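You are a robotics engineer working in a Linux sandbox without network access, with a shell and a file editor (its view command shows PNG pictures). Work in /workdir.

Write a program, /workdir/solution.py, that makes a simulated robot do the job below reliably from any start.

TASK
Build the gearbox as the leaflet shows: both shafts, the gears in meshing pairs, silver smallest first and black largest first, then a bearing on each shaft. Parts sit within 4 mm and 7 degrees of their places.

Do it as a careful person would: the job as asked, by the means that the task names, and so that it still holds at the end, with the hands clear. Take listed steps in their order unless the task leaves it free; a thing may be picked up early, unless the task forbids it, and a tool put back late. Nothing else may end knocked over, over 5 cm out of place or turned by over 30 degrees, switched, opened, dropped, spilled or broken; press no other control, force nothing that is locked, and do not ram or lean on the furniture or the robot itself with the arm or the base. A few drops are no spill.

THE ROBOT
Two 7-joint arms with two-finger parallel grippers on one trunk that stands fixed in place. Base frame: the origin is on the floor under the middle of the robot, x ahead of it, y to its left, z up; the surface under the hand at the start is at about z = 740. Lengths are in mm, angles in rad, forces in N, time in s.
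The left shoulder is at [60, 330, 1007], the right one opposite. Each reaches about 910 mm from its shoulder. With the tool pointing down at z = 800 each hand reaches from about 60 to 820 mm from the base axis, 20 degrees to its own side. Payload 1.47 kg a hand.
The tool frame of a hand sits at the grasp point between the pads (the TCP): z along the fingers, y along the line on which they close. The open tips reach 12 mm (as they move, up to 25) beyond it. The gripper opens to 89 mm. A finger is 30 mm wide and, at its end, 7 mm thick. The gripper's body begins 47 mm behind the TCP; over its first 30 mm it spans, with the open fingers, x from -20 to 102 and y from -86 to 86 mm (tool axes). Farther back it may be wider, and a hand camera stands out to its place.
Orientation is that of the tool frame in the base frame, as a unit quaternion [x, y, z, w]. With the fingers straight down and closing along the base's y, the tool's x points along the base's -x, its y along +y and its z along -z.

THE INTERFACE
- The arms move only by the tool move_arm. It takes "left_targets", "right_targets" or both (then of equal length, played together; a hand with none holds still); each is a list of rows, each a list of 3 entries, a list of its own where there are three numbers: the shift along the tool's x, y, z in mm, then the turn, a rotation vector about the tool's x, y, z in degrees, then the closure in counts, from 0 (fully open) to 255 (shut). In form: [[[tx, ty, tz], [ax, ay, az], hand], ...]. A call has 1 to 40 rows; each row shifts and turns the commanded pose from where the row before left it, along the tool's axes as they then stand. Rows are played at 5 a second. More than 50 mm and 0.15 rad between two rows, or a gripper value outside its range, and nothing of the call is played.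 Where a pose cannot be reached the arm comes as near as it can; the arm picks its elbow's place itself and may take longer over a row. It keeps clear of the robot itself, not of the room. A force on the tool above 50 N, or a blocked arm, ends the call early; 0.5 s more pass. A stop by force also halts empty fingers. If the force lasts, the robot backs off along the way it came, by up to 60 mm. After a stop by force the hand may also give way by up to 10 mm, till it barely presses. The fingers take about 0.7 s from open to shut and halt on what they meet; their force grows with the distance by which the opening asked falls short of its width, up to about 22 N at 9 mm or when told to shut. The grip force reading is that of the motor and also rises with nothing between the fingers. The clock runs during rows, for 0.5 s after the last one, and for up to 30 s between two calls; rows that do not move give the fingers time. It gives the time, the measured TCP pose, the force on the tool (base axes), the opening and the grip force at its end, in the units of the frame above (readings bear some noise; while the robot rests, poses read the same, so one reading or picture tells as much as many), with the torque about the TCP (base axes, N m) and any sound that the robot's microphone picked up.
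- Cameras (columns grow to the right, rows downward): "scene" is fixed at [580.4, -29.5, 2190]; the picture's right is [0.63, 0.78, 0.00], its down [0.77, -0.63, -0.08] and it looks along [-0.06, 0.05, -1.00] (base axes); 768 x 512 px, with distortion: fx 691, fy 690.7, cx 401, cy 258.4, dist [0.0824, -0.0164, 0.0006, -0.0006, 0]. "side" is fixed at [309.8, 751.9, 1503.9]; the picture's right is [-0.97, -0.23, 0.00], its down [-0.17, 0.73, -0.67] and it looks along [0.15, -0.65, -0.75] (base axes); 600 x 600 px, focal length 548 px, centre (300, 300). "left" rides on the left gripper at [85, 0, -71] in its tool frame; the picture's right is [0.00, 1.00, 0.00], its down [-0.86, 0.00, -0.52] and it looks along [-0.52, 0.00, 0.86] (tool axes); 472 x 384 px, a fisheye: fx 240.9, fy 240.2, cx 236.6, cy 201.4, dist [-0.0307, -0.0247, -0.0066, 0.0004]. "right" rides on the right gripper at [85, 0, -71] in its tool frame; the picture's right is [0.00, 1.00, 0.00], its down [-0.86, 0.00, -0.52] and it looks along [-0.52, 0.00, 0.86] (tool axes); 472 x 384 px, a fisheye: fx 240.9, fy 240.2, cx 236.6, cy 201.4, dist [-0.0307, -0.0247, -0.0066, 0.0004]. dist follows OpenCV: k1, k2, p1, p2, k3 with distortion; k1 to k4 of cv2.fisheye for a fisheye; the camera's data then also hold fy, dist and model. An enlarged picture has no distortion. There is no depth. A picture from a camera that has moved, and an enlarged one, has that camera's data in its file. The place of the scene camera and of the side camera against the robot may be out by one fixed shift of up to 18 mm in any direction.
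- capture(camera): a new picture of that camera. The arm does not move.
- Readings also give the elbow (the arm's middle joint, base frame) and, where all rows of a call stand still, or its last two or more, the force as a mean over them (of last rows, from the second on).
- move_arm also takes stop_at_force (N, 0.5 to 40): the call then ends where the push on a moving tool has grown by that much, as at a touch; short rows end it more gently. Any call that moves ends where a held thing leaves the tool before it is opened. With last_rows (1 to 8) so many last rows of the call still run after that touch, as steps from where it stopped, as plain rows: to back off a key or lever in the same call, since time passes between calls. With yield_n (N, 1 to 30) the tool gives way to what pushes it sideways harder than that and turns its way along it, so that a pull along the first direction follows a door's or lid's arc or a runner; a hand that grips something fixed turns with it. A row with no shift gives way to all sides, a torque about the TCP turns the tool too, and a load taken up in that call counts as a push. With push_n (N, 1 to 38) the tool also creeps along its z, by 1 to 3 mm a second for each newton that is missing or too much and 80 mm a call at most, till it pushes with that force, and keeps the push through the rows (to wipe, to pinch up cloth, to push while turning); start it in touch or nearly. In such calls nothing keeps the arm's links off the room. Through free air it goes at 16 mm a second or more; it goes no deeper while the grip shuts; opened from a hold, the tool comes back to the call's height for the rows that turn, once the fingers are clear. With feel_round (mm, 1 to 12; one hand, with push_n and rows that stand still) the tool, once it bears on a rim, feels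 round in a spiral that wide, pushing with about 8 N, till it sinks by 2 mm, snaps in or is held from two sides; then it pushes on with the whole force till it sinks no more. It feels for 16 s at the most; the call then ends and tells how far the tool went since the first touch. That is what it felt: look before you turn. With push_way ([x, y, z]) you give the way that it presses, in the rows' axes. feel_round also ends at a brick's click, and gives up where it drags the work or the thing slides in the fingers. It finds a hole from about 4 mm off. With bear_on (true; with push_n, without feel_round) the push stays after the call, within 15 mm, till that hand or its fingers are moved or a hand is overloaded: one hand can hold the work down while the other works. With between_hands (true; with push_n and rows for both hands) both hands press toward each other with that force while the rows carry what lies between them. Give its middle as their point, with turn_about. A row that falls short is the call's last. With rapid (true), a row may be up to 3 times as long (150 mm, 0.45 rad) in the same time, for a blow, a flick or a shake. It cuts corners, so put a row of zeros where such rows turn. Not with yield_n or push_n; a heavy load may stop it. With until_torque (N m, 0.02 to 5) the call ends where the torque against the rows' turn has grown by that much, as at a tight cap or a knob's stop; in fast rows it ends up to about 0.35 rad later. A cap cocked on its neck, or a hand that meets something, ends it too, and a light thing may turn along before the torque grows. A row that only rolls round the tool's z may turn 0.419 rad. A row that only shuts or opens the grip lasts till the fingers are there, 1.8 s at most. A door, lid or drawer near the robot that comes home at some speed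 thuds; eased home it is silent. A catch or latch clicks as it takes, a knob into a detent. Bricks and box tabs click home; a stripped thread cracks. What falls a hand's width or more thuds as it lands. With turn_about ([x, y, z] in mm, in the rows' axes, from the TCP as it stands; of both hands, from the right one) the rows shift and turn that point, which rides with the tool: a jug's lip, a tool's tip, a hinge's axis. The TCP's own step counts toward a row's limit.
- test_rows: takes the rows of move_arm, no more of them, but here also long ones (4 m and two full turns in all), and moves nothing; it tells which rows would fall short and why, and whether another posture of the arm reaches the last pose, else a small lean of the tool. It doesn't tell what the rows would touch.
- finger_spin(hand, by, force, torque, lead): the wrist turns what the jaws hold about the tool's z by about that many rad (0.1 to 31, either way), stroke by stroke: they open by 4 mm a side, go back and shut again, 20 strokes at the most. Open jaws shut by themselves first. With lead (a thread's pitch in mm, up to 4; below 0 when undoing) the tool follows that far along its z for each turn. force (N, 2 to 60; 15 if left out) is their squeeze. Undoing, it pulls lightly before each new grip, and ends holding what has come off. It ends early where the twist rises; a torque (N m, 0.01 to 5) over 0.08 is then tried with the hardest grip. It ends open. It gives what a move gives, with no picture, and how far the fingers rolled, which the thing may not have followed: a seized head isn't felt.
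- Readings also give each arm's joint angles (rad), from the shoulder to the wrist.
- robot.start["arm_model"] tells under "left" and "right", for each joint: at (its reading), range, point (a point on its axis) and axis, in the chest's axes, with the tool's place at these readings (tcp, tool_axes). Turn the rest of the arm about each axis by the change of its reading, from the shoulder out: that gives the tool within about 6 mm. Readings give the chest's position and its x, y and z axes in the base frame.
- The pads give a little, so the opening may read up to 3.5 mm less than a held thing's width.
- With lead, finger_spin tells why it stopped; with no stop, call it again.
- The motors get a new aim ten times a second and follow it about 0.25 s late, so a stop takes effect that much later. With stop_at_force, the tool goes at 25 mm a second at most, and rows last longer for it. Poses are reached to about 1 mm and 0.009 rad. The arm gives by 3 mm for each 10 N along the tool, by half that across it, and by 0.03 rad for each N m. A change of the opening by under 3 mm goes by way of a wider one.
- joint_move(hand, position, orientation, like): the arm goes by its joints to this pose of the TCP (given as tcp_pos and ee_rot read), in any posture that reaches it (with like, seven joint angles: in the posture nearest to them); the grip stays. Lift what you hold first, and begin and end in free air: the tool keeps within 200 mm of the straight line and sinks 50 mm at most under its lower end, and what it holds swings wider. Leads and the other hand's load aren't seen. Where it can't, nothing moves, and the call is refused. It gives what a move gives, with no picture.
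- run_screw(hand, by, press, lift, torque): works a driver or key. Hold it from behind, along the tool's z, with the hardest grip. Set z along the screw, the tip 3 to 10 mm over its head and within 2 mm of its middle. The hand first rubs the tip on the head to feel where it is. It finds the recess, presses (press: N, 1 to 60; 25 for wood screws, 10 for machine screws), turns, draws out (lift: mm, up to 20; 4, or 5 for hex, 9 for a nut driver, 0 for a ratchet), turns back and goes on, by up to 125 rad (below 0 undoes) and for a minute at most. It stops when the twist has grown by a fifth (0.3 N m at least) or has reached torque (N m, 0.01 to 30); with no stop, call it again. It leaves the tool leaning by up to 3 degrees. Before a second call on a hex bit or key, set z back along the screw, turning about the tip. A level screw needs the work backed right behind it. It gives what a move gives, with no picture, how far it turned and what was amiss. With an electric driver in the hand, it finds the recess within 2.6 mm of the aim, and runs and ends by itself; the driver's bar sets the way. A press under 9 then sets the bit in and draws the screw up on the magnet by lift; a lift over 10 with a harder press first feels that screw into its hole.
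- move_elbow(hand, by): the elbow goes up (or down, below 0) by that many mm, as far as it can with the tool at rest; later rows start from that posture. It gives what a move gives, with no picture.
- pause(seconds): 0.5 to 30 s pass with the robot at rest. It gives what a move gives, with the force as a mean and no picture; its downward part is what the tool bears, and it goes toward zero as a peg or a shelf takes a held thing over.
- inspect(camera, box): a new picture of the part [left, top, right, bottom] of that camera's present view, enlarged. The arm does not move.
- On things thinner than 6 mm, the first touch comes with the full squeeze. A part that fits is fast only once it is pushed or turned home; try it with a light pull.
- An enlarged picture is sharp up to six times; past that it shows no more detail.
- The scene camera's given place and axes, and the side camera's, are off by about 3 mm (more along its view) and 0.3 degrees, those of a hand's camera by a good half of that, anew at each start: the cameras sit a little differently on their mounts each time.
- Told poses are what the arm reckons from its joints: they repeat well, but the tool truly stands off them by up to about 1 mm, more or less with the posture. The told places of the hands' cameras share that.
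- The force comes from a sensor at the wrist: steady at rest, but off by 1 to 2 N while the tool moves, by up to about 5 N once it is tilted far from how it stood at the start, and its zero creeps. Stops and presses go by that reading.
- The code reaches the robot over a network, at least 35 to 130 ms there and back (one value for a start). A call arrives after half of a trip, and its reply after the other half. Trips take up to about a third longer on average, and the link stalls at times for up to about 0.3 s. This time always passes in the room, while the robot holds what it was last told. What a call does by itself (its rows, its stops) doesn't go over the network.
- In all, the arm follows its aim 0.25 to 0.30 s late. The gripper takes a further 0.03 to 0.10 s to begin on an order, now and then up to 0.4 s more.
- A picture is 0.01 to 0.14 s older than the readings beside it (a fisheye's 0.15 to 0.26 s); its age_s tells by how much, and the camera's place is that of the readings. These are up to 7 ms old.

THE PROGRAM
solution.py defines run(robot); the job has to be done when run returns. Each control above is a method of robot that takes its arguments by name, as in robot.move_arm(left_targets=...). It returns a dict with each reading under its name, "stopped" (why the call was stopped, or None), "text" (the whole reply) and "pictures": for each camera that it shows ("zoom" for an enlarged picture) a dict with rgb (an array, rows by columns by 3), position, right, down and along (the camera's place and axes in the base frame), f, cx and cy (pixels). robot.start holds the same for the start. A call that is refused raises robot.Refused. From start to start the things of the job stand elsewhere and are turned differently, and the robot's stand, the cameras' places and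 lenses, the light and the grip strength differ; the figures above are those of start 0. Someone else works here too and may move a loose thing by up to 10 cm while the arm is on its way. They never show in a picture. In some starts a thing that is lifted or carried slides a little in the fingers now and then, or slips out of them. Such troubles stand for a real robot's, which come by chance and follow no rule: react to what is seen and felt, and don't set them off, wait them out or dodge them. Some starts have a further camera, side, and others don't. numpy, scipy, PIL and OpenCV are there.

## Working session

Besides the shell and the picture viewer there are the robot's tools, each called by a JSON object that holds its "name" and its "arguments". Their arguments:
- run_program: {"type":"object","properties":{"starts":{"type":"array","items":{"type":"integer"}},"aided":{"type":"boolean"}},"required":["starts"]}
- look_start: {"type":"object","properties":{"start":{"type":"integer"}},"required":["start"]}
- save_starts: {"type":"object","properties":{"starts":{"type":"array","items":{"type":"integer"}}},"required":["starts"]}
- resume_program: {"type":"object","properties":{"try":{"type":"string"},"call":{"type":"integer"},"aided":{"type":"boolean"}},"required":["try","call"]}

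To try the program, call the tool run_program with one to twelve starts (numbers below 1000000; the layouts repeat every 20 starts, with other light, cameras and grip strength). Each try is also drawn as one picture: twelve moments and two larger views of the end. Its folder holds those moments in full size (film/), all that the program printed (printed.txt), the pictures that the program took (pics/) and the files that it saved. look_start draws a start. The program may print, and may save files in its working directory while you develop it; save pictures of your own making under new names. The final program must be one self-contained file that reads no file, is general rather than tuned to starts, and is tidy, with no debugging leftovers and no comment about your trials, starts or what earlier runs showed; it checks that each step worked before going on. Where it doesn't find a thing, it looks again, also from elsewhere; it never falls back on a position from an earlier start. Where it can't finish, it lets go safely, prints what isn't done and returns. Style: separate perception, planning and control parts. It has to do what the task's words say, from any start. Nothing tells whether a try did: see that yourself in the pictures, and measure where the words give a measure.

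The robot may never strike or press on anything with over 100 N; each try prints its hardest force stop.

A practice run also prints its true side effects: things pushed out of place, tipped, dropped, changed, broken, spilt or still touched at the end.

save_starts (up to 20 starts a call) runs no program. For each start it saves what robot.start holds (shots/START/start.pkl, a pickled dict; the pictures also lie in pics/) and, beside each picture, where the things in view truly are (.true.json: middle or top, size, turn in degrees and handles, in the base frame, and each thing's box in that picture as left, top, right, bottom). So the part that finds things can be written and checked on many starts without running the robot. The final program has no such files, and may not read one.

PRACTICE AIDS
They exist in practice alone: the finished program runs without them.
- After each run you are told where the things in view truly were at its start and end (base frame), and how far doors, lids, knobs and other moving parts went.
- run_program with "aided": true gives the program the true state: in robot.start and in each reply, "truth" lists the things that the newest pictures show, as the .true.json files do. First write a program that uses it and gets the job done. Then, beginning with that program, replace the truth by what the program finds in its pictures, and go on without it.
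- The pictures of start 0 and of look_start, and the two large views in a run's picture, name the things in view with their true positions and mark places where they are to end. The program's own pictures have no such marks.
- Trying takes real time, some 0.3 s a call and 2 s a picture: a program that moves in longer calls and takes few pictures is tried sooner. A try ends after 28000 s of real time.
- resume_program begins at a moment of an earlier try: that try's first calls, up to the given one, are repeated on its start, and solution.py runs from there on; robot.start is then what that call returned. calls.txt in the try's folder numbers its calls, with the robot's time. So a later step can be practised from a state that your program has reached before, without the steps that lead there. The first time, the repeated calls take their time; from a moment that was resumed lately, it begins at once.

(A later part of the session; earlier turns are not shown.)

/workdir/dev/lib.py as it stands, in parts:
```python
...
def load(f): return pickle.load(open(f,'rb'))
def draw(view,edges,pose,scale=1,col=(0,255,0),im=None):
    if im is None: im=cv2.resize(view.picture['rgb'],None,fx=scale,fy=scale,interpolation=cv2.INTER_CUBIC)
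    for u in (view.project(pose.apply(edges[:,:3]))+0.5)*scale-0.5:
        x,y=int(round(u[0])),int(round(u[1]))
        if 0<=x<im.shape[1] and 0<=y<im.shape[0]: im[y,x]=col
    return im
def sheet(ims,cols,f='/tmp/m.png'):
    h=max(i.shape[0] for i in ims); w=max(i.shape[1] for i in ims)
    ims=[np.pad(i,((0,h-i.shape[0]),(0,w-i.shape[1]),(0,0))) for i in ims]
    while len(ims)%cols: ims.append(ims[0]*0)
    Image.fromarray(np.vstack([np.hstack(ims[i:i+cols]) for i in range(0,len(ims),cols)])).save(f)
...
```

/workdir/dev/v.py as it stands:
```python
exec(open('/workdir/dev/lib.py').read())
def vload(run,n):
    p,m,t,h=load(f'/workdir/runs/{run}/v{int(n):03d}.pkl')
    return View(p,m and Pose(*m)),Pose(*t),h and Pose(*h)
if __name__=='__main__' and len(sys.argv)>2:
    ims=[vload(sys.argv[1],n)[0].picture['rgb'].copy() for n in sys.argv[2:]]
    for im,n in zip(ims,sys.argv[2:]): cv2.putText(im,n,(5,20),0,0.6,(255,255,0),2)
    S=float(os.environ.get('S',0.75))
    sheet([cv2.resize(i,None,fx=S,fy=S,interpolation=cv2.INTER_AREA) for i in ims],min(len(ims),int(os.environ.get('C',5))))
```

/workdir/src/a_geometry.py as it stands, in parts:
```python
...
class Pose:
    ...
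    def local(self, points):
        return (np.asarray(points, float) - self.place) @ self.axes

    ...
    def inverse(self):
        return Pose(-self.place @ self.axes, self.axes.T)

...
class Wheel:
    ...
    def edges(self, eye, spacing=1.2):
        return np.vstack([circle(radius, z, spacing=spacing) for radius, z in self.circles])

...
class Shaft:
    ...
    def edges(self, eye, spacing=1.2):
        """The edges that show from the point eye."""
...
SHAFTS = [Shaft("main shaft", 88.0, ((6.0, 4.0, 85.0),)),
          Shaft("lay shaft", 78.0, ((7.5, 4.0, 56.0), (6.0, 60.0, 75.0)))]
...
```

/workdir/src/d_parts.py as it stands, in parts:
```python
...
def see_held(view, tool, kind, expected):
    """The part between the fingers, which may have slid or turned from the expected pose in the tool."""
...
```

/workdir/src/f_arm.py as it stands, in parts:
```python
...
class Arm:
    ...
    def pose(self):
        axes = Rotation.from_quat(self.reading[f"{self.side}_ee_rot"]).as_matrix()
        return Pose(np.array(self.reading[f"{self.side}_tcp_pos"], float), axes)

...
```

```bash
cd /workdir/runs; cut -c1-220 011_start3/log.txt | sed -n 262,292p; echo; cut -c1-220 011_start5/log.txt | sed -n 45,125p; ls 011_start5 | head -50
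```

```text
  look_wide v049
  find_case_again <[411.47  37.02 776.  ] tilt 0.0 yaw -92.5>
  look_at v050
  see_held <largest silver gear [413.15  36.15 885.27] tilt 0.6 yaw -2.6 sc 0.62>
  measure_held <[-0.22 -0.09 18.73] tilt 0.4 yaw 98.6>
  play l t357 n4 <[411.41  37.17 905.  ] tilt 0.4 yaw 96.1> err [ 0.49  0.73 -0.4 ]/0.2 j7 2.41 el 1298 F [-0.  0. -1.] op 47.2 
  play l t358 n2 <[411.41  37.17 893.73] tilt 0.4 yaw 96.1> err [ 1.09  0.33 -0.63]/0.2 j7 2.43 el 1296 F [-0.  0. -1.] op 47.2 
  play l t359 n2 <[411.41  37.17 893.73] tilt 0.4 yaw 96.1> err [-0.21  0.13 -0.03]/0.2 j7 2.43 el 1297 F [ 0.  0. -1.] op 47.2 
  play l t363 n16 <[411.41  37.17 847.03] tilt 0.4 yaw 96.1> err [-0.11  0.33 -0.23]/0.2 j7 2.51 el 1287 F [-0. -0. -1.] op 47.2 
  play l t364 n1 <[411.41  37.17 847.03] tilt 0.4 yaw 96.1> err [-0.01  0.33 -0.23]/0.3 j7 2.51 el 1287 F [-0.  0. -0.] op 55.6 
  play l t365 n3 <[411.41  37.17 923.  ] tilt 0.4 yaw 96.1> err [ 0.29 -0.07 -0.3 ]/0.3 j7 2.39 el 1299 F [ 0.  0. -0.] op 55.6 
  play l t366 n1 <[411.41  37.17 923.  ] tilt 0.4 yaw 96.1> err [ 0.29 -0.07 -0.3 ]/0.2 j7 2.39 el 1299 F [-0.  0.  0.] op 88.8 
  look_at v051
  see_fitted <largest silver gear [411.8   37.05 828.07] tilt 0.0 yaw -2.4 sc 0.57>
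  check OK largest silver gear on the main seat <[411.8   37.05 828.07] tilt 0.0 yaw -2.4> off [0.33 0.03 0.07] cpu 40
  play l t370 n16 <[ 200.  630. 1030.] tilt 0.0 yaw 90.0> err [-2.7 -1.1  1.4]/0.1 j7 0.76 el 1270 F [0. 0. 0.] op 88.3 
  play l t371 n2 <[ 200.  630. 1030.] tilt 0.0 yaw 90.0> err [0.8 0.4 0.3]/0.3 j7 0.76 el 1271 F [-0.  0.  0.] op 88.3 
  can_follow NO <[ 780. -278.  905.] tilt 0.0 yaw 90.0>
  can_follow NO <[ 780. -278.  905.] tilt 0.0 yaw 105.0>
  can_follow NO <[ 780. -278.  905.] tilt 0.0 yaw 75.0>
  can_follow NO <[ 780. -278.  905.] tilt 0.0 yaw 60.0>
  can_follow NO <[ 780. -278.  905.] tilt 0.0 yaw 120.0>
  can_follow NO <[ 780. -278.  905.] tilt 0.0 yaw 45.0>
  can_follow NO <[ 780. -278.  905.] tilt 0.0 yaw 135.0>
  can_follow NO <[ 780. -278.  905.] tilt 0.0 yaw 30.0>
  can_follow NO <[ 780. -278.  905.] tilt 0.0 yaw 150.0>
  can_follow NO <[ 780. -278.  905.] tilt 0.0 yaw 15.0>
  !! find Setback('the right arm cannot reach a pose to look from')
  play r t374 n1 <[ 200. -630. 1030.] tilt 0.0 yaw 90.0> err [ 1.  -0.9  1. ]/0.4 j7 -1.46 el 995 F [ 0. -0.  0.] op 88.8 
  can_follow NO <[ 780. -278.  905.] tilt 0.0 yaw 90.0>
  can_follow NO <[ 780. -278.  905.] tilt 0.0 yaw 105.0>

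  look_at v010
  see_fitted <main shaft [410.27 -32.87 776.05] tilt 0.1 yaw -0.0 sc 0.88>
  check OK main shaft on the main seat <[410.27 -32.87 776.05] tilt 0.1 yaw -0.0> off [ 0.5  -0.61  0.05] cpu 23
  play l t79 n17 <[ 200.  630. 1030.] tilt 0.0 yaw 75.0> err [ 0.2 -0.4 -0.6]/0.2 j7 0.63 el 1253 F [ 0. -0. -1.] op 88.9 
  play r t83 n16 <[409.78 -12.26 930.  ] tilt 0.0 yaw 75.0> err [-1.08 -0.14 -1.  ]/0.0 j7 -0.56 el 1297 F [0. 1. 0.] op 88.9 
  look_wide v011
  play r t86 n13 <[409.78 -12.26 930.  ] tilt 0.0 yaw -15.0> err [-1.08 -0.04 -0.7 ]/0.1 j7 1.00 el 1297 F [0. 0. 0.] op 88.9 
  look_wide v012
  play r t90 n13 <[409.78 -12.26 930.  ] tilt 0.0 yaw -105.0> err [-1.08 -0.24 -0.6 ]/0.2 j7 2.58 el 1297 F [-0. -0.  0.] op 88.9 
  look_wide v013
  calibrate_camera <[ 0.47 -0.73  1.04] tilt 0.1 yaw 0.1><[410.73 -31.85 776.  ] tilt 0.0 yaw -90.0>
  play r t93 n8 <[ 471.96 -295.68  926.  ] tilt 0.0 yaw -105.0> err [-0.66 -0.32 -0.6 ]/0.2 j7 1.95 el 1304 F [0. 0. 0.] op 88.9 
  look_at v014
  parts_on [<lay shaft [ 472.56 -297.9   771.  ] tilt 0.0 yaw -0.0 sc 0.82>, <largest black gear [ 399.56 -298.91  747.  ] tilt 0.0 yaw 6.3 sc 0.39>]
  find <lay shaft [ 472.56 -297.9   771.  ] tilt 0.0 yaw -0.0 sc 0.82>
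  play r t99 n3 <[ 472.56 -297.9   889.  ] tilt 0.0 yaw -100.0> err [-0.26 -0.3  -0.6 ]/0.2 j7 1.85 el 1302 F [-0.  0.  0.] op 28.7 
  look_at v015
  play r t100 n2 <[ 472.15 -297.99  884.  ] tilt 0.0 yaw -100.0> err [-0.35 -0.61 -0.7 ]/0.2 j7 1.84 el 1303 F [-0.  0.  0.] op 28.7 
  play r t104 n15 <[ 472.15 -297.99  824.  ] tilt 0.0 yaw -100.0> err [-0.45 -0.01 -1.  ]/0.2 j7 1.81 el 1297 F [0. 0. 0.] op 28.7 
  play r t105 n1 <[ 472.15 -297.99  824.  ] tilt 0.0 yaw -100.0> err [-0.75 -0.01 -1.2 ]/0.2 j7 1.81 el 1297 F [0. 0. 0.] op 14.7 
  play r t106 n2 <[ 472.15 -297.99  854.  ] tilt 0.0 yaw -100.0> err [-0.55 -0.01 -0.9 ]/0.2 j7 1.83 el 1301 F [-1.  0. -1.] op 14.7 
  pick <[-0.29  0.   51.8 ] tilt 0.2 yaw -100.1>
  play r t109 n12 <[410.71 -72.   905.  ] tilt 0.2 yaw -90.1> err [-0.81 -0.4  -1.7 ]/0.3 j7 2.22 el 1302 F [ 0.  0. -1.] op 14.7 
  look_wide v016
  find_case_again <[410.31 -32.43 776.  ] tilt 0.0 yaw -90.1>
  look_at v017
  see_held <lay shaft [409.92 -70.7  850.52] tilt 0.3 yaw 10.0 sc 0.74>
  measure_held <[-2.07  0.06 52.77] tilt 0.2 yaw -100.1>
  play r t111 n6 <[410.3  -74.36 905.  ] tilt 0.2 yaw -90.2> err [ 0.4  -0.34 -1.3 ]/0.3 j7 2.21 el 1302 F [-0.  0. -1.] op 14.7 
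  play r t112 n3 <[410.3  -74.36 852.77] tilt 0.2 yaw -90.2> err [-0.2  -0.54 -1.77]/0.3 j7 2.22 el 1297 F [-0.  0. -1.] op 14.7 
  play r t113 n2 <[410.3  -74.36 852.77] tilt 0.2 yaw -90.2> err [0.6  0.06 0.93]/0.3 j7 2.22 el 1297 F [-0.  0. -1.] op 14.7 
  play r t114 n2 <[410.3  -74.36 852.77] tilt 0.2 yaw -90.2> err [-0.9   0.36 -0.57]/0.3 j7 2.22 el 1297 F [-0.  0. -1.] op 14.7 
  play r t116 n12 <[409.84 -74.17 847.62] tilt 0.2 yaw -90.2> err [1.56 0.17 0.08]/0.3 j7 2.22 el 1295 F [-0.  0.  0.] op 14.7 stopped in row 6 (right hand): the force on the tool changed by as much as was asked; the com
  play r t118 n7 <[410.3  -74.36 905.  ] tilt 0.2 yaw -90.2> err [ 0.9  -0.64  0.2 ]/0.3 j7 2.21 el 1302 F [-0.  0. -1.] op 14.7 
  look_wide v018
  find_case_again <[410.48 -32.31 776.  ] tilt 0.0 yaw -90.1>
  look_at v019
  see_held <lay shaft [411.07 -73.51 852.43] tilt 0.3 yaw 10.0 sc 0.71>
  measure_held <[-1.86  0.21 52.76] tilt 0.2 yaw -100.1>
  play r t120 n6 <[410.62 -74.03 905.  ] tilt 0.2 yaw -90.2> err [ 0.68 -0.47  0.6 ]/0.3 j7 2.21 el 1302 F [-0. -0. -1.] op 14.7 
  play r t121 n3 <[410.62 -74.03 852.77] tilt 0.2 yaw -90.2> err [ 0.98 -0.37 -0.07]/0.3 j7 2.22 el 1297 F [ 0.  0. -1.] op 14.7 
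  play r t122 n2 <[410.62 -74.03 852.77] tilt 0.2 yaw -90.2> err [0.08 0.53 0.63]/0.3 j7 2.22 el 1296 F [ 0.  0. -1.] op 14.7 
  play r t123 n2 <[410.62 -74.03 852.77] tilt 0.2 yaw -90.2> err [ 0.48 -0.47 -0.37]/0.3 j7 2.22 el 1297 F [-0.  0. -1.] op 14.7 
  play r t125 n12 <[410.62 -74.03 847.91] tilt 0.2 yaw -90.2> err [ 0.78 -0.27 -0.01]/0.3 j7 2.22 el 1296 F [-1.  0.  0.] op 14.7 stopped in row 6 (right hand): the force on the tool changed by as much as was asked; the 
  play r t142 n1 <[410.62 -74.03 847.91] tilt 0.2 yaw -90.2> err [-3.02  2.33 -2.41]/0.3 j7 2.23 el 1296 F [-1.  0.  7.] op 14.3 
  play r t144 n7 <[410.62 -74.03 905.  ] tilt 0.2 yaw -90.2> err [-0.92 -1.67 -4.3 ]/0.1 j7 2.20 el 1302 F [ 0. -0. -1.] op 14.3 
  play r t145 n2 <[410.62 -74.03 905.  ] tilt 0.2 yaw -90.2> err [ 0.28  0.43 -0.3 ]/0.1 j7 2.21 el 1302 F [-0. -0. -2.] op 14.3 
  look_wide v020
  find_case_again <[410.46 -32.22 776.  ] tilt 0.0 yaw -90.1>
  look_at v021
  see_held <lay shaft [410.61 -80.82 853.49] tilt 19.8 yaw 9.2 sc 0.48>
  measure_held <[ 7.07  0.25 51.23] tilt 19.6 yaw -99.6>
  play r t148 n7 <[ 410.46 -242.22 1010.  ] tilt 0.0 yaw -90.0> err [ 0.14 -0.28  0.1 ]/0.4 j7 1.88 el 1297 F [ 0.  0. -1.] op 14.3 
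  look_at v022
  play r t150 n7 <[ 330.71 -215.15  842.09] tilt 0.0 yaw -90.0> err [-0.91  0.45  0.01]/0.4 j7 1.99 el 1297 F [-0.  0. -1.] op 14.3 
  play r t153 n17 <[ 330.71 -215.15  818.52] tilt 0.0 yaw -90.0> err [-0.51  0.35 -0.12]/0.3 j7 1.99 el 1301 F [0. 0. 0.] op 14.3 stopped in row 14 (right hand): the force on the tool changed by as much as was asked; the
  play r t154 n1 <[ 330.71 -215.15  818.52] tilt 0.0 yaw -90.0> err [-0.51  0.25 -0.12]/0.3 j7 1.99 el 1301 F [0. 0. 0.] op 30.8 
  play r t156 n4 <[ 330.46 -222.22  922.18] tilt 0.0 yaw -90.0> err [ 0.34  0.32 -0.38]/0.2 j7 1.96 el 1281 F [0. 0. 0.] op 88.9 
  look_at v023
  parts_on []
  play r t161 n3 <[ 330.46 -222.22 1010.  ] tilt 0.0 yaw -90.0> err [-0.66  0.32 -0.5 ]/0.2 j7 1.97 el 1272 F [-0. -0. -0.] op 88.9 
  look_at v024
  look_at v025
  look_at v026
  look_at v027
  parts_on [<largest black gear [ 400.15 -300.9   756.  ] tilt 0.0 yaw 5.7 sc 0.62>, <smallest black gear [ 233.19 -303.06  747.  ] tilt 0.0 yaw -5.1 sc 0.60>]
  can_follow NO <[ 811.54 -328.38  905.  ] tilt 0.0 yaw -90.0>
  can_follow NO <[ 811.54 -328.38  905.  ] tilt 0.0 yaw -75.0>
  can_follow NO <[ 811.54 -328.38  905.  ] tilt 0.0 yaw -105.0>
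  can_follow NO <[ 811.54 -328.38  905.  ] tilt 0.0 yaw -60.0>
  can_follow NO <[ 811.54 -328.38  905.  ] tilt 0.0 yaw -120.0>
  can_follow NO <[ 811.54 -328.38  905.  ] tilt 0.0 yaw -45.0>
  can_follow NO <[ 811.54 -328.38  905.  ] tilt 0.0 yaw -135.0>
  can_follow NO <[ 811.54 -328.38  905.  ] tilt 0.0 yaw -30.0>
  can_follow NO <[ 811.54 -328.38  905.  ] tilt 0.0 yaw -15.0>
  can_follow NO <[ 811.54 -328.38  905.  ] tilt 0.0 yaw -0.0>
  !! find Setback('the right arm cannot reach a pose to look from')
  play r t172 n1 <[ 330.46 -222.22 1010.  ] tilt 0.0 yaw -90.0> err [-0.66  0.42  0.  ]/0.2 j7 1.97 el 1272 F [ 0.  0. -0.] op 88.9 
  can_follow NO <[ 811.54 -328.38  905.  ] tilt 0.0 yaw -90.0>
  can_follow NO <[ 811.54 -328.38  905.  ] tilt 0.0 yaw -75.0>
  can_follow NO <[ 811.54 -328.38  905.  ] tilt 0.0 yaw -105.0>
calls.txt
film
film.png
log.txt
pics
printed.txt
solution.py
v001.pkl
v002.pkl
v003.pkl
v004.pkl
v005.pkl
v006.pkl
v007.pkl
v008.pkl
v009.pkl
v010.pkl
v011.pkl
v012.pkl
v013.pkl
v014.pkl
v015.pkl
v016.pkl
v017.pkl
v018.pkl
v019.pkl
v020.pkl
v021.pkl
v022.pkl
v023.pkl
v024.pkl
v025.pkl
v026.pkl
v027.pkl
```

```bash
cd /workdir; cat > dev/t_held.py <<'EOF'
exec(open('/workdir/dev/v.py').read().split("if __name__")[0])
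run=sys.argv[1]; ims=[]
kind=SHAFTS[int(sys.argv[2])]
for n in sys.argv[3:]:
    v,t,h=vload(run,n)
    part=see_held(v,t,kind,h)
    print(n,h.place,(t.inverse()*part.pose).place,part.score,np.degrees(part.pose.tilt))
    S=2
    im=draw(v,kind.edges((t*h).local(v.camera.place),0.5),t*h,S,(255,0,0))
    im=draw(v,kind.edges(part.pose.local(v.camera.place),0.5),part.pose,S,(0,255,0),im)
    ims.append(im)
sheet(ims,len(ims))
EOF
python3 dev/t_held.py 011_start5 1 17 19; grep -n "see_held\|  pick <\|check" runs/011_start*/log.txt | grep -i -B1 -A1 "shaft" | cut -c1-170 | head -120
```

```text
17 [-0.29  0.   51.8 ] [-2.07  0.06 52.77] 0.7406868913640863 0.25282097170297346
19 [-2.07  0.06 52.77] [-1.86  0.21 52.76] 0.7149742522191025 0.2528209734934367
runs/011_start1/log.txt:22:  pick <[ 0.26  0.   62.7 ] tilt 0.2 yaw 0.1>
runs/011_start1/log.txt:27:  see_held <main shaft [433.91 -68.01 840.16] tilt 5.3 yaw 84.3 sc 0.50>
runs/011_start1/log.txt:36:  see_held <main shaft [433.7  -65.64 840.56] tilt 0.2 yaw 84.4 sc 0.45>
runs/011_start1/log.txt:47:  check OK main shaft on the main seat <[434.22 -66.47 777.21] tilt 0.2 yaw -0.0> off [ 0.17 -0.35  1.21] cpu 23
runs/011_start1/log.txt:67:  pick <[ 0.29  0.   52.4 ] tilt 0.5 yaw -0.0>
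runs/011_start1/log.txt:72:  see_held <lay shaft [ 435.64 -106.6   851.94] tilt 0.2 yaw -86.0 sc 0.47>
runs/011_start1/log.txt:83:  check OK lay shaft on the lay seat <[ 435.93 -105.93  775.43] tilt 0.7 yaw -0.0> off [-0.03  0.37 -0.57] cpu 28
runs/011_start1/log.txt:95:  pick <[-3.86  0.   19.59] tilt 0.2 yaw -7.0>
--
runs/011_start10/log.txt:23:  pick <[ 0.66  0.   62.1 ] tilt 0.3 yaw 20.0>
runs/011_start10/log.txt:28:  see_held <main shaft [381.   -75.41 840.65] tilt 0.3 yaw -157.2 sc 0.41>
runs/011_start10/log.txt:38:  see_held <main shaft [379.95 -75.46 841.78] tilt 0.1 yaw -157.2 sc 0.50>
runs/011_start10/log.txt:48:  check OK main shaft on the main seat <[380.36 -74.92 775.97] tilt 0.2 yaw -0.0> off [ 0.4   0.38 -0.03] cpu 21
runs/011_start10/log.txt:69:  pick <[ 0.44  0.   52.3 ] tilt 0.3 yaw -79.9>
runs/011_start10/log.txt:74:  see_held <lay shaft [414.13 -53.88 853.01] tilt 0.2 yaw 112.6 sc 0.32>
runs/011_start10/log.txt:86:  check OK lay shaft on the lay seat <[414.69 -53.84 775.12] tilt 0.8 yaw -0.0> off [ 0.1   0.04 -0.88] cpu 28
runs/011_start10/log.txt:100:  pick <[-0.65  0.   20.  ] tilt 0.1 yaw -7.0>
--
runs/011_start2/log.txt:23:  pick <[-0.31  0.   62.9 ] tilt 0.0 yaw 0.2>
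runs/011_start2/log.txt:28:  see_held <main shaft [387.93  21.7  841.28] tilt 0.2 yaw -71.5 sc 0.38>
runs/011_start2/log.txt:38:  check OK main shaft on the main seat <[387.26  21.84 774.94] tilt 0.4 yaw 0.0> off [ 0.58  0.19 -1.06] cpu 27
runs/011_start2/log.txt:58:  pick <[ 0.29  0.   53.2 ] tilt 0.0 yaw -110.1>
runs/011_start2/log.txt:63:  see_held <lay shaft [382.99  62.62 852.13] tilt 0.1 yaw -151.1 sc 0.61>
runs/011_start2/log.txt:73:  check OK lay shaft on the lay seat <[382.54  62.59 777.5 ] tilt 0.6 yaw -0.0> off [0.29 1.   1.5 ] cpu 33
runs/011_start2/log.txt:87:  pick <[-3.87  0.   21.08] tilt 0.1 yaw -76.2>
--
runs/011_start3/log.txt:22:  pick <[ 0.89  0.   63.7 ] tilt 0.2 yaw 20.0>
runs/011_start3/log.txt:27:  see_held <main shaft [411.82  35.49 840.95] tilt 0.1 yaw 57.6 sc 0.68>
runs/011_start3/log.txt:37:  check OK main shaft on the main seat <[411.29  36.36 776.06] tilt 0.1 yaw 0.0> off [-0.61 -0.3   0.06] cpu 21
runs/011_start3/log.txt:57:  pick <[-0.3  0.  53. ] tilt 0.3 yaw 89.9>
runs/011_start3/log.txt:62:  see_held <lay shaft [410.46  -5.45 852.2 ] tilt 0.2 yaw 177.3 sc 0.49>
runs/011_start3/log.txt:73:  check OK lay shaft on the lay seat <[410.13  -4.5  775.95] tilt 0.7 yaw -0.0> off [ 0.09 -0.01 -0.05] cpu 26
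runs/011_start3/log.txt:85:  pick <[-4.38  0.   20.1 ] tilt 0.2 yaw 90.0>
--
runs/011_start4/log.txt:50:  pick <[-0.8  0.  63.2] tilt 0.0 yaw 10.1>
runs/011_start4/log.txt:55:  see_held <main shaft [467.4  -42.54 839.52] tilt 0.2 yaw 71.1 sc 0.51>
runs/011_start4/log.txt:67:  check OK main shaft on the main seat <[463.61 -42.44 776.78] tilt 0.5 yaw -0.0> off [ 0.35 -0.3   0.78] cpu 53
runs/011_start4/log.txt:81:  pick <[-0.05  0.   52.5 ] tilt 0.3 yaw -69.8>
runs/011_start4/log.txt:86:  see_held <lay shaft [464.56 -81.8  850.41] tilt 0.2 yaw 1.3 sc 0.41>
runs/011_start4/log.txt:97:  check OK lay shaft on the lay seat <[464.49 -82.4  775.97] tilt 0.4 yaw -0.0> off [-0.37 -0.97 -0.03] cpu 56
runs/011_start4/log.txt:108:  pick <[ 0.03  0.   19.6 ] tilt 0.1 yaw -62.1>
--
runs/011_start5/log.txt:23:  pick <[-0.36  0.   62.4 ] tilt 0.1 yaw 10.1>
runs/011_start5/log.txt:28:  see_held <main shaft [410.92 -32.91 840.59] tilt 0.1 yaw 69.8 sc 0.66>
runs/011_start5/log.txt:37:  see_held <main shaft [409.89 -32.25 841.64] tilt 0.1 yaw 69.9 sc 0.71>
runs/011_start5/log.txt:47:  check OK main shaft on the main seat <[410.27 -32.87 776.05] tilt 0.1 yaw -0.0> off [ 0.5  -0.61  0.05] cpu 23
runs/011_start5/log.txt:66:  pick <[-0.29  0.   51.8 ] tilt 0.2 yaw -100.1>
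runs/011_start5/log.txt:71:  see_held <lay shaft [409.92 -70.7  850.52] tilt 0.3 yaw 10.0 sc 0.74>
runs/011_start5/log.txt:82:  see_held <lay shaft [411.07 -73.51 852.43] tilt 0.3 yaw 10.0 sc 0.71>
runs/011_start5/log.txt:95:  see_held <lay shaft [410.61 -80.82 853.49] tilt 19.8 yaw 9.2 sc 0.48>
runs/011_start6/log.txt:41:  pick <[-0.35  0.   62.2 ] tilt 0.3 yaw 20.1>
runs/011_start6/log.txt:46:  see_held <main shaft [423.51 -71.36 841.03] tilt 4.7 yaw 55.9 sc 0.34>
runs/011_start6/log.txt:58:  check OK main shaft on the main seat <[423.17 -72.5  776.66] tilt 0.5 yaw -0.0> off [ 0.8  -0.88  0.66] cpu 36
runs/011_start6/log.txt:71:  pick <[-0.11  0.   52.9 ] tilt 0.2 yaw -0.0>
runs/011_start6/log.txt:76:  see_held <lay shaft [ 419.1 -110.6  851.6] tilt 4.5 yaw -94.1 sc 0.43>
runs/011_start6/log.txt:85:  see_held <lay shaft [ 420.53 -108.67  847.56] tilt 12.5 yaw -94.7 sc 0.34>
runs/011_start6/log.txt:96:  check FAILED
--
runs/011_start7/log.txt:42:  pick <[-0.54  0.   62.6 ] tilt 0.3 yaw 10.1>
runs/011_start7/log.txt:47:  see_held <main shaft [420.24 -45.49 841.41] tilt 5.4 yaw -160.0 sc 0.33>
runs/011_start7/log.txt:59:  check OK main shaft on the main seat <[417.6  -45.83 776.99] tilt 0.4 yaw -0.0> off [0.05 0.45 0.99] cpu 33
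runs/011_start7/log.txt:72:  pick <[ 0.3  0.  52.1] tilt 0.1 yaw -70.0>
runs/011_start7/log.txt:77:  see_held <lay shaft [456.55 -33.15 851.27] tilt 0.2 yaw 89.9 sc 0.43>
runs/011_start7/log.txt:88:  check OK lay shaft on the lay seat <[457.48 -32.5  776.88] tilt 0.4 yaw -0.0> off [0.83 0.11 0.88] cpu 38
runs/011_start7/log.txt:180:  pick <[-4.35  0.   18.62] tilt 0.2 yaw 173.2>
--
runs/011_start8/log.txt:22:  pick <[ 0.59  0.   62.8 ] tilt 0.3 yaw 10.2>
runs/011_start8/log.txt:27:  see_held <main shaft [ 431.86 -198.13  839.8 ] tilt 6.0 yaw 59.5 sc 0.36>
runs/011_start8/log.txt:37:  see_held <main shaft [ 431.04 -196.38  839.71] tilt 0.2 yaw 59.7 sc 0.31>
runs/011_start8/log.txt:49:  see_held <main shaft [ 435.07 -185.08  847.1 ] tilt 20.7 yaw 59.0 sc 0.31>
runs/011_start9/log.txt:23:  pick <[-0.22  0.   62.6 ] tilt 0.2 yaw 10.0>
runs/011_start9/log.txt:28:  see_held <main shaft [ 522.99 -161.85  840.67] tilt 0.3 yaw 70.9 sc 0.62>
runs/011_start9/log.txt:37:  see_held <main shaft [ 522.7  -161.89  840.44] tilt 3.5 yaw 70.9 sc 0.68>
runs/011_start9/log.txt:50:  check OK main shaft on the main seat <[ 521.36 -162.71  775.59] tilt 0.2 yaw 0.0> off [ 0.05 -0.93 -0.41] cpu 22
runs/011_start9/log.txt:75:  pick <[ 0.75  0.   52.7 ] tilt 0.5 yaw -90.2>
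runs/011_start9/log.txt:80:  see_held <lay shaft [ 520.49 -221.16  857.67] tilt 26.5 yaw 1.5 sc 0.21>
```

View /tmp/m.png

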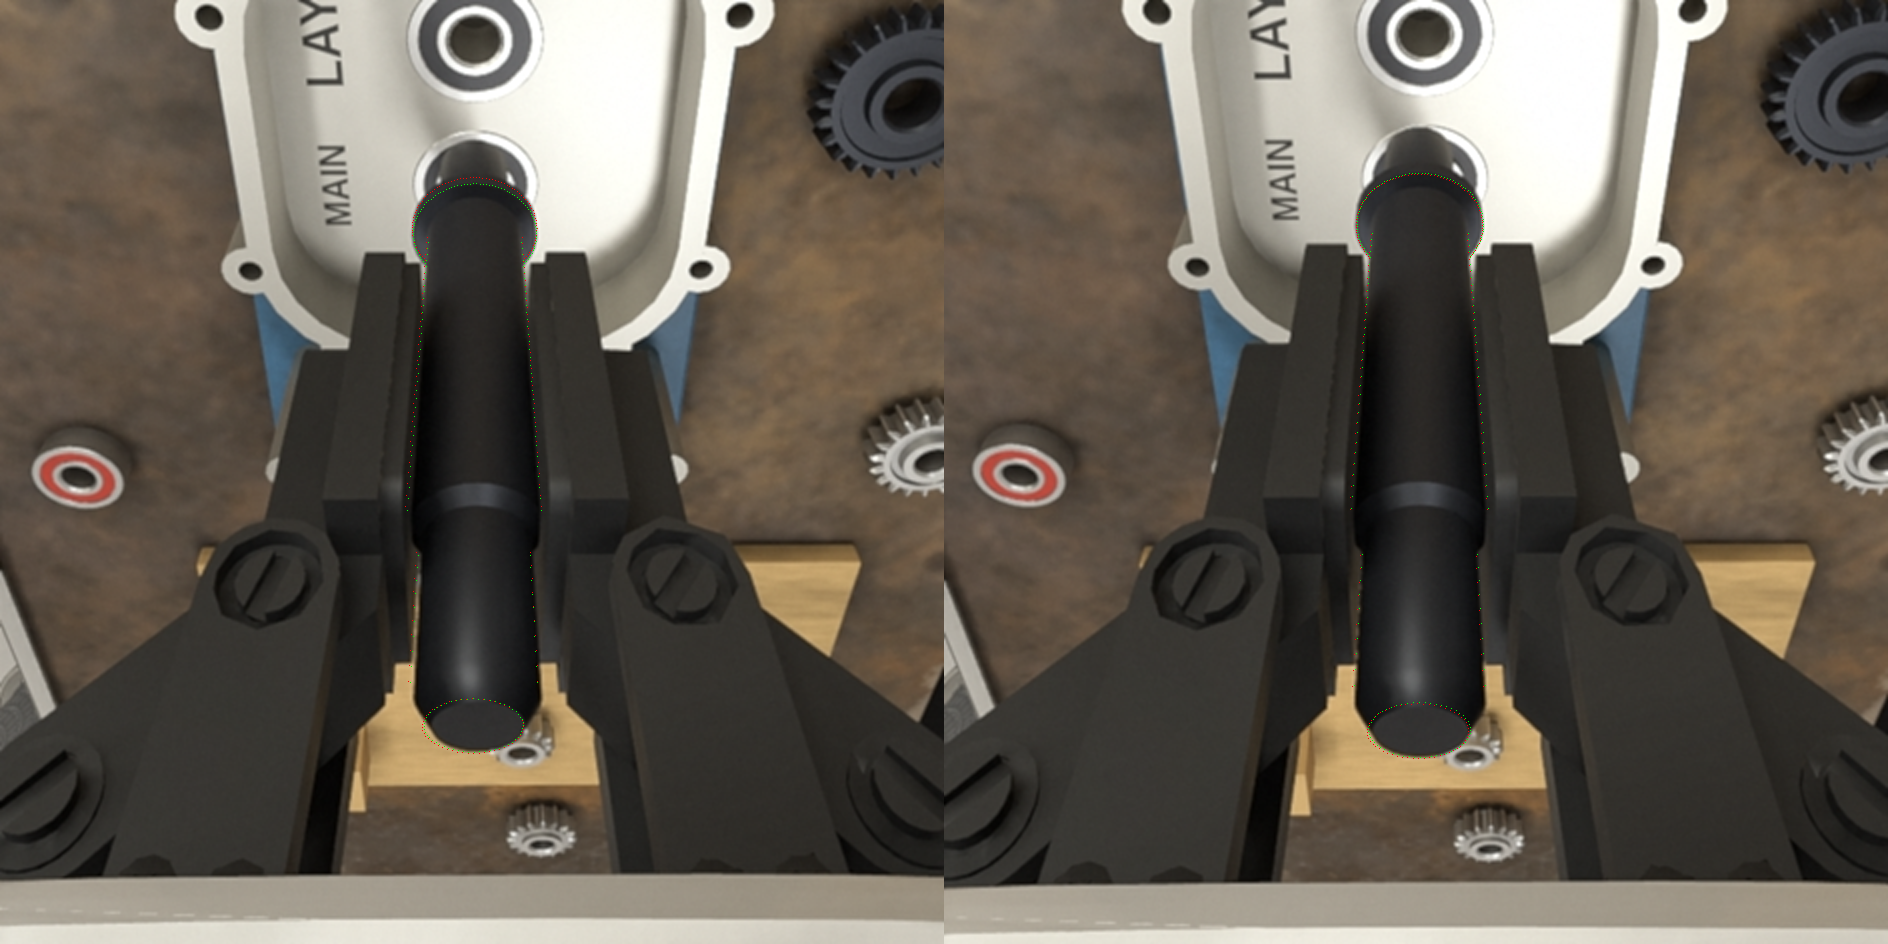

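```bash
cd /workdir; python3 - <<'EOF'
import pickle
t=pickle.load(open('runs/009_start2/truth.pkl','rb'))
for x in t[:6]: print(x)
print([x['name'] for x in t])
EOF
cat runs/011_start9/printed.txt | head -20; cut -c1-200 runs/011_start9/log.txt | sed -n 60,100p; S=0.8 C=3 python3 dev/v.py 011_start9 $(grep -B1 see_held runs/011_start9/log.txt | grep -o "v[0-9]*" | tr -d v)
```

```text
{'name': 'crankcase half', 'centre': [391.0, -1.0, 768.0], 'size': [256.0, 140.0, 56.0], 'yaw': 99.0, 'tilt': 0, 'foot_top_z': [740.0, 796.0]}
{'name': 'main shaft', 'centre': [528.0, 287.0, 805.0], 'size': [20.0, 20.0, 108.0], 'yaw': -90.0, 'tilt': 0, 'foot_top_z': [751.0, 859.0]}
{'name': 'smallest silver gear', 'centre': [310.0, 339.0, 751.0], 'size': [29.0, 30.0, 14.0], 'yaw': 148.0, 'tilt': 32, 'foot_top_z': [734.0, 768.0]}
{'name': 'small silver gear', 'centre': [415.0, 176.0, 756.0], 'size': [36.0, 36.0, 14.0], 'yaw': 86.0, 'tilt': 0, 'foot_top_z': [749.0, 763.0]}
{'name': 'large silver gear', 'centre': [311.0, 236.0, 756.0], 'size': [41.0, 42.0, 14.0], 'yaw': -161.0, 'tilt': 0, 'foot_top_z': [749.0, 763.0]}
{'name': 'largest silver gear', 'centre': [486.0, 391.0, 747.0], 'size': [48.0, 47.0, 14.0], 'yaw': 30.0, 'tilt': 0, 'foot_top_z': [740.0, 754.0]}
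['crankcase half', 'main shaft', 'smallest silver gear', 'small silver gear', 'large silver gear', 'largest silver gear', 'ball bearing', 'lay shaft', 'largest black gear', 'large black gear', 'small black gear', 'smallest black gear', 'ball bearing', 'main shaft board', 'pebble', 'sweet wrapper']
lay shaft on the lay seat: the lay shaft sits badly in the fingers
lay shaft on the lay seat: the right arm was stopped: stopped in row 2 (right hand): the force on the tool passed its limit at 65 N (the readings are from after the stop); the commanded pose is now the measured one
lay shaft on the lay seat: the right arm was stopped: stopped in row 2 (right hand): the force on the tool passed its limit at 63 N (the readings are from after the stop); the commanded pose is now the measured one
lay shaft on the lay seat: the right arm was stopped: stopped in row 2 (right hand): the force on the tool passed its limit at 65 N (the readings are from after the stop); the commanded pose is now the measured one
lay shaft on the lay seat: the right arm was stopped: stopped in row 7 (right hand): the force on the tool passed its limit at 50 N (the readings are from after the stop); the commanded pose is now the measured one
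lay shaft on the lay seat: the right arm was stopped: stopped in row 2 (right hand): the force on the tool passed its limit at 58 N (the readings are from after the stop); the commanded pose is now the measured one
lay shaft on the lay seat: the right arm was stopped: stopped in row 2 (right hand): the force on the tool passed its limit at 65 N (the readings are from after the stop); the commanded pose is now the measured one
lay shaft on the lay seat: the right arm was stopped: stopped in row 7 (right hand): the force on the tool passed its limit at 50 N (the readings are from after the stop); the commanded pose is now the measured one
Stopped: the lay shaft could not be fitted
Stopped: the right arm was stopped: stopped in row 2 (right hand): the force on the tool passed its limit at 67 N (the readings are from after the stop); the commanded pose is now the measured one
Not done: lay shaft on the lay seat, smallest silver gear on the main seat, largest black gear on the lay seat, small silver gear on the main seat, large black gear on the lay seat, large silver gear on the main seat, small black gear on the lay seat, largest silver gear on the main seat, smallest black gear on the lay seat, ball bearing on the main seat, ball bearing on the lay seat
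  play r t115 n2 <[ 520.93 -141.78  930.  ] tilt 0.0 yaw -0.0> err [-0.23 -0.42  0.1 ]/0.4 j7 0.22 el 1286 F [0. 0. 0.] op 88.8 
  look_wide v013
  play r t119 n13 <[ 520.93 -141.78  930.  ] tilt 0.0 yaw -90.0> err [0.07 0.08 0.3 ]/0.4 j7 1.66 el 1273 F [ 0. -0.  0.] op 88.8 
  look_wide v014
  calibrate_camera <[-0.7   0.29 -1.46] tilt 0.0 yaw 0.0><[ 521.76 -160.75  776.  ] tilt 0.0 yaw -88.8>
  play r t122 n9 <[ 576.79 -456.44  926.  ] tilt 0.0 yaw -90.0> err [ 1.21  0.54 -1.  ]/0.5 j7 0.99 el 1253 F [0. 0. 0.] op 88.8 
  look_at v015
  parts_on [<lay shaft [ 578.57 -455.67  771.  ] tilt 0.0 yaw 0.0 sc 0.83>, <None [ 578.39 -413.54  777.  ] tilt 0.0 yaw 0.0 sc 0.20>]
  find <lay shaft [ 578.55 -455.65  771.  ] tilt 0.0 yaw 0.0 sc 0.84>
  play r t128 n3 <[ 578.55 -455.65  889.  ] tilt 0.0 yaw -90.0> err [-0.05  0.35 -0.9 ]/0.5 j7 0.96 el 1244 F [0. 0. 0.] op 28.8 
  look_at v016
  play r t130 n2 <[ 578.3  -457.25  884.  ] tilt 0.0 yaw -90.0> err [ 0.8   0.45 -0.4 ]/0.5 j7 0.95 el 1243 F [0. 0. 0.] op 28.8 
  play r t134 n15 <[ 578.3  -457.25  824.  ] tilt 0.0 yaw -90.0> err [-0.    0.35 -0.3 ]/0.5 j7 0.89 el 1223 F [0. 0. 0.] op 28.8 
  play r t135 n1 <[ 578.3  -457.25  824.  ] tilt 0.0 yaw -90.0> err [-0.    0.45 -0.3 ]/0.5 j7 0.89 el 1223 F [0. 0. 0.] op 14.8 
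  play r t136 n2 <[ 578.3  -457.25  854.  ] tilt 0.0 yaw -90.0> err [ 0.5   0.35 -0.1 ]/0.5 j7 0.92 el 1233 F [0. 0. 2.] op 12.0 
  pick <[ 0.75  0.   52.7 ] tilt 0.5 yaw -90.2>
  play r t139 n12 <[ 522.89 -200.29  905.  ] tilt 0.5 yaw -88.9> err [-0.29  0.99 -0.1 ]/0.5 j7 1.54 el 1279 F [ 0.  0. -1.] op 12.0 
  look_wide v017
  find_case_again <[ 521.6  -161.42  776.  ] tilt 0.0 yaw -88.8>
  look_at v018
  see_held <lay shaft [ 520.49 -221.16  857.67] tilt 26.5 yaw 1.5 sc 0.21>
  measure_held <[22.29  1.95 47.03] tilt 27.0 yaw -90.4>
  play r t142 n7 <[ 521.6  -371.42 1010.  ] tilt 0.0 yaw -90.0> err [ 0.5   0.12 -0.5 ]/0.3 j7 1.37 el 1299 F [ 0.  0. -1.] op 12.0 
  look_at v019
  play r t144 n7 <[ 443.54 -429.13  837.58] tilt 0.0 yaw -90.0> err [ 4.56 -2.37 13.62]/0.9 j7 1.23 el 1300 F [-7. -0. 34.] op 12.8 
  play r t145 n2 <[ 449.7 -434.2  851.6] tilt 0.2 yaw -90.2> err [0. 0. 0.]/0.0 j7 1.20 el 1300 F [-2. -1.  7.] op 11.6 stopped in row 2 (right hand): the force on the tool passed its limit at 65 N (t
  play r t146 n2 <[ 449.78 -434.12  881.6 ] tilt 0.2 yaw -90.2> err [ 0.32  1.92 -1.8 ]/0.3 j7 1.12 el 1297 F [ 0.  0. -1.] op 11.6 
  play r t148 n6 <[ 521.6  -371.42 1010.  ] tilt 0.0 yaw -90.0> err [ 0.6   2.12 -1.9 ]/0.5 j7 1.34 el 1298 F [ 0.  0. -1.] op 11.6 
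  play r t149 n2 <[ 521.6  -371.42 1010.  ] tilt 0.0 yaw -90.0> err [-0.1  -0.18  0.7 ]/0.5 j7 1.33 el 1297 F [ 0.  0. -1.] op 11.6 
  look_at v020
  play r t152 n7 <[ 443.54 -429.13  837.58] tilt 0.0 yaw -90.0> err [ 3.56 -3.07 13.62]/1.3 j7 1.21 el 1299 F [-6. -0. 32.] op 12.4 
  play r t153 n2 <[ 448.6 -434.8  851.3] tilt 0.2 yaw -90.2> err [0. 0. 0.]/0.0 j7 1.18 el 1299 F [ 0. -2.  0.] op 11.6 stopped in row 2 (right hand): the force on the tool passed its limit at 63 N (t
  play r t154 n2 <[ 448.68 -434.72  881.3 ] tilt 0.2 yaw -90.2> err [ 0.72  2.02 -1.8 ]/0.2 j7 1.09 el 1296 F [ 0.  0. -1.] op 11.6 
  play r t156 n6 <[ 521.6  -371.42 1010.  ] tilt 0.0 yaw -90.0> err [ 1.2   2.62 -1.7 ]/0.1 j7 1.33 el 1297 F [ 0.  0. -1.] op 11.6 
  play r t157 n2 <[ 521.6  -371.42 1010.  ] tilt 0.0 yaw -90.0> err [-0.6   0.22  0.6 ]/0.3 j7 1.31 el 1296 F [ 0.  0. -1.] op 11.6 
  look_at v021
  play r t159 n7 <[ 443.54 -429.13  837.58] tilt 0.0 yaw -90.0> err [ 3.66 -3.87 13.62]/0.6 j7 1.18 el 1299 F [-6.  0. 32.] op 12.4 
  play r t160 n2 <[ 448.1 -436.2  851.2] tilt 0.9 yaw -90.4> err [0. 0. 0.]/0.0 j7 1.19 el 1298 F [-2. -1.  6.] op 11.6 stopped in row 2 (right hand): the force on the tool passed its limit at 65 N (t
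  play r t162 n2 <[ 448.36 -435.78  881.2 ] tilt 0.9 yaw -90.4> err [ 1.04  2.28 -1.7 ]/0.4 j7 1.10 el 1295 F [ 0. -0. -1.] op 11.6 
  play r t162 n2 <[ 448.36 -435.78  881.2 ] tilt 0.9 yaw -90.4> err [-0.16  0.78  0.1 ]/0.2 j7 1.09 el 1295 F [ 0.  0. -1.] op 11.6 
  play r t165 n6 <[ 521.6  -371.42 1010.  ] tilt 0.0 yaw -90.0> err [0.   1.02 0.9 ]/0.2 j7 1.30 el 1296 F [ 0. -0. -1.] op 11.6 
```

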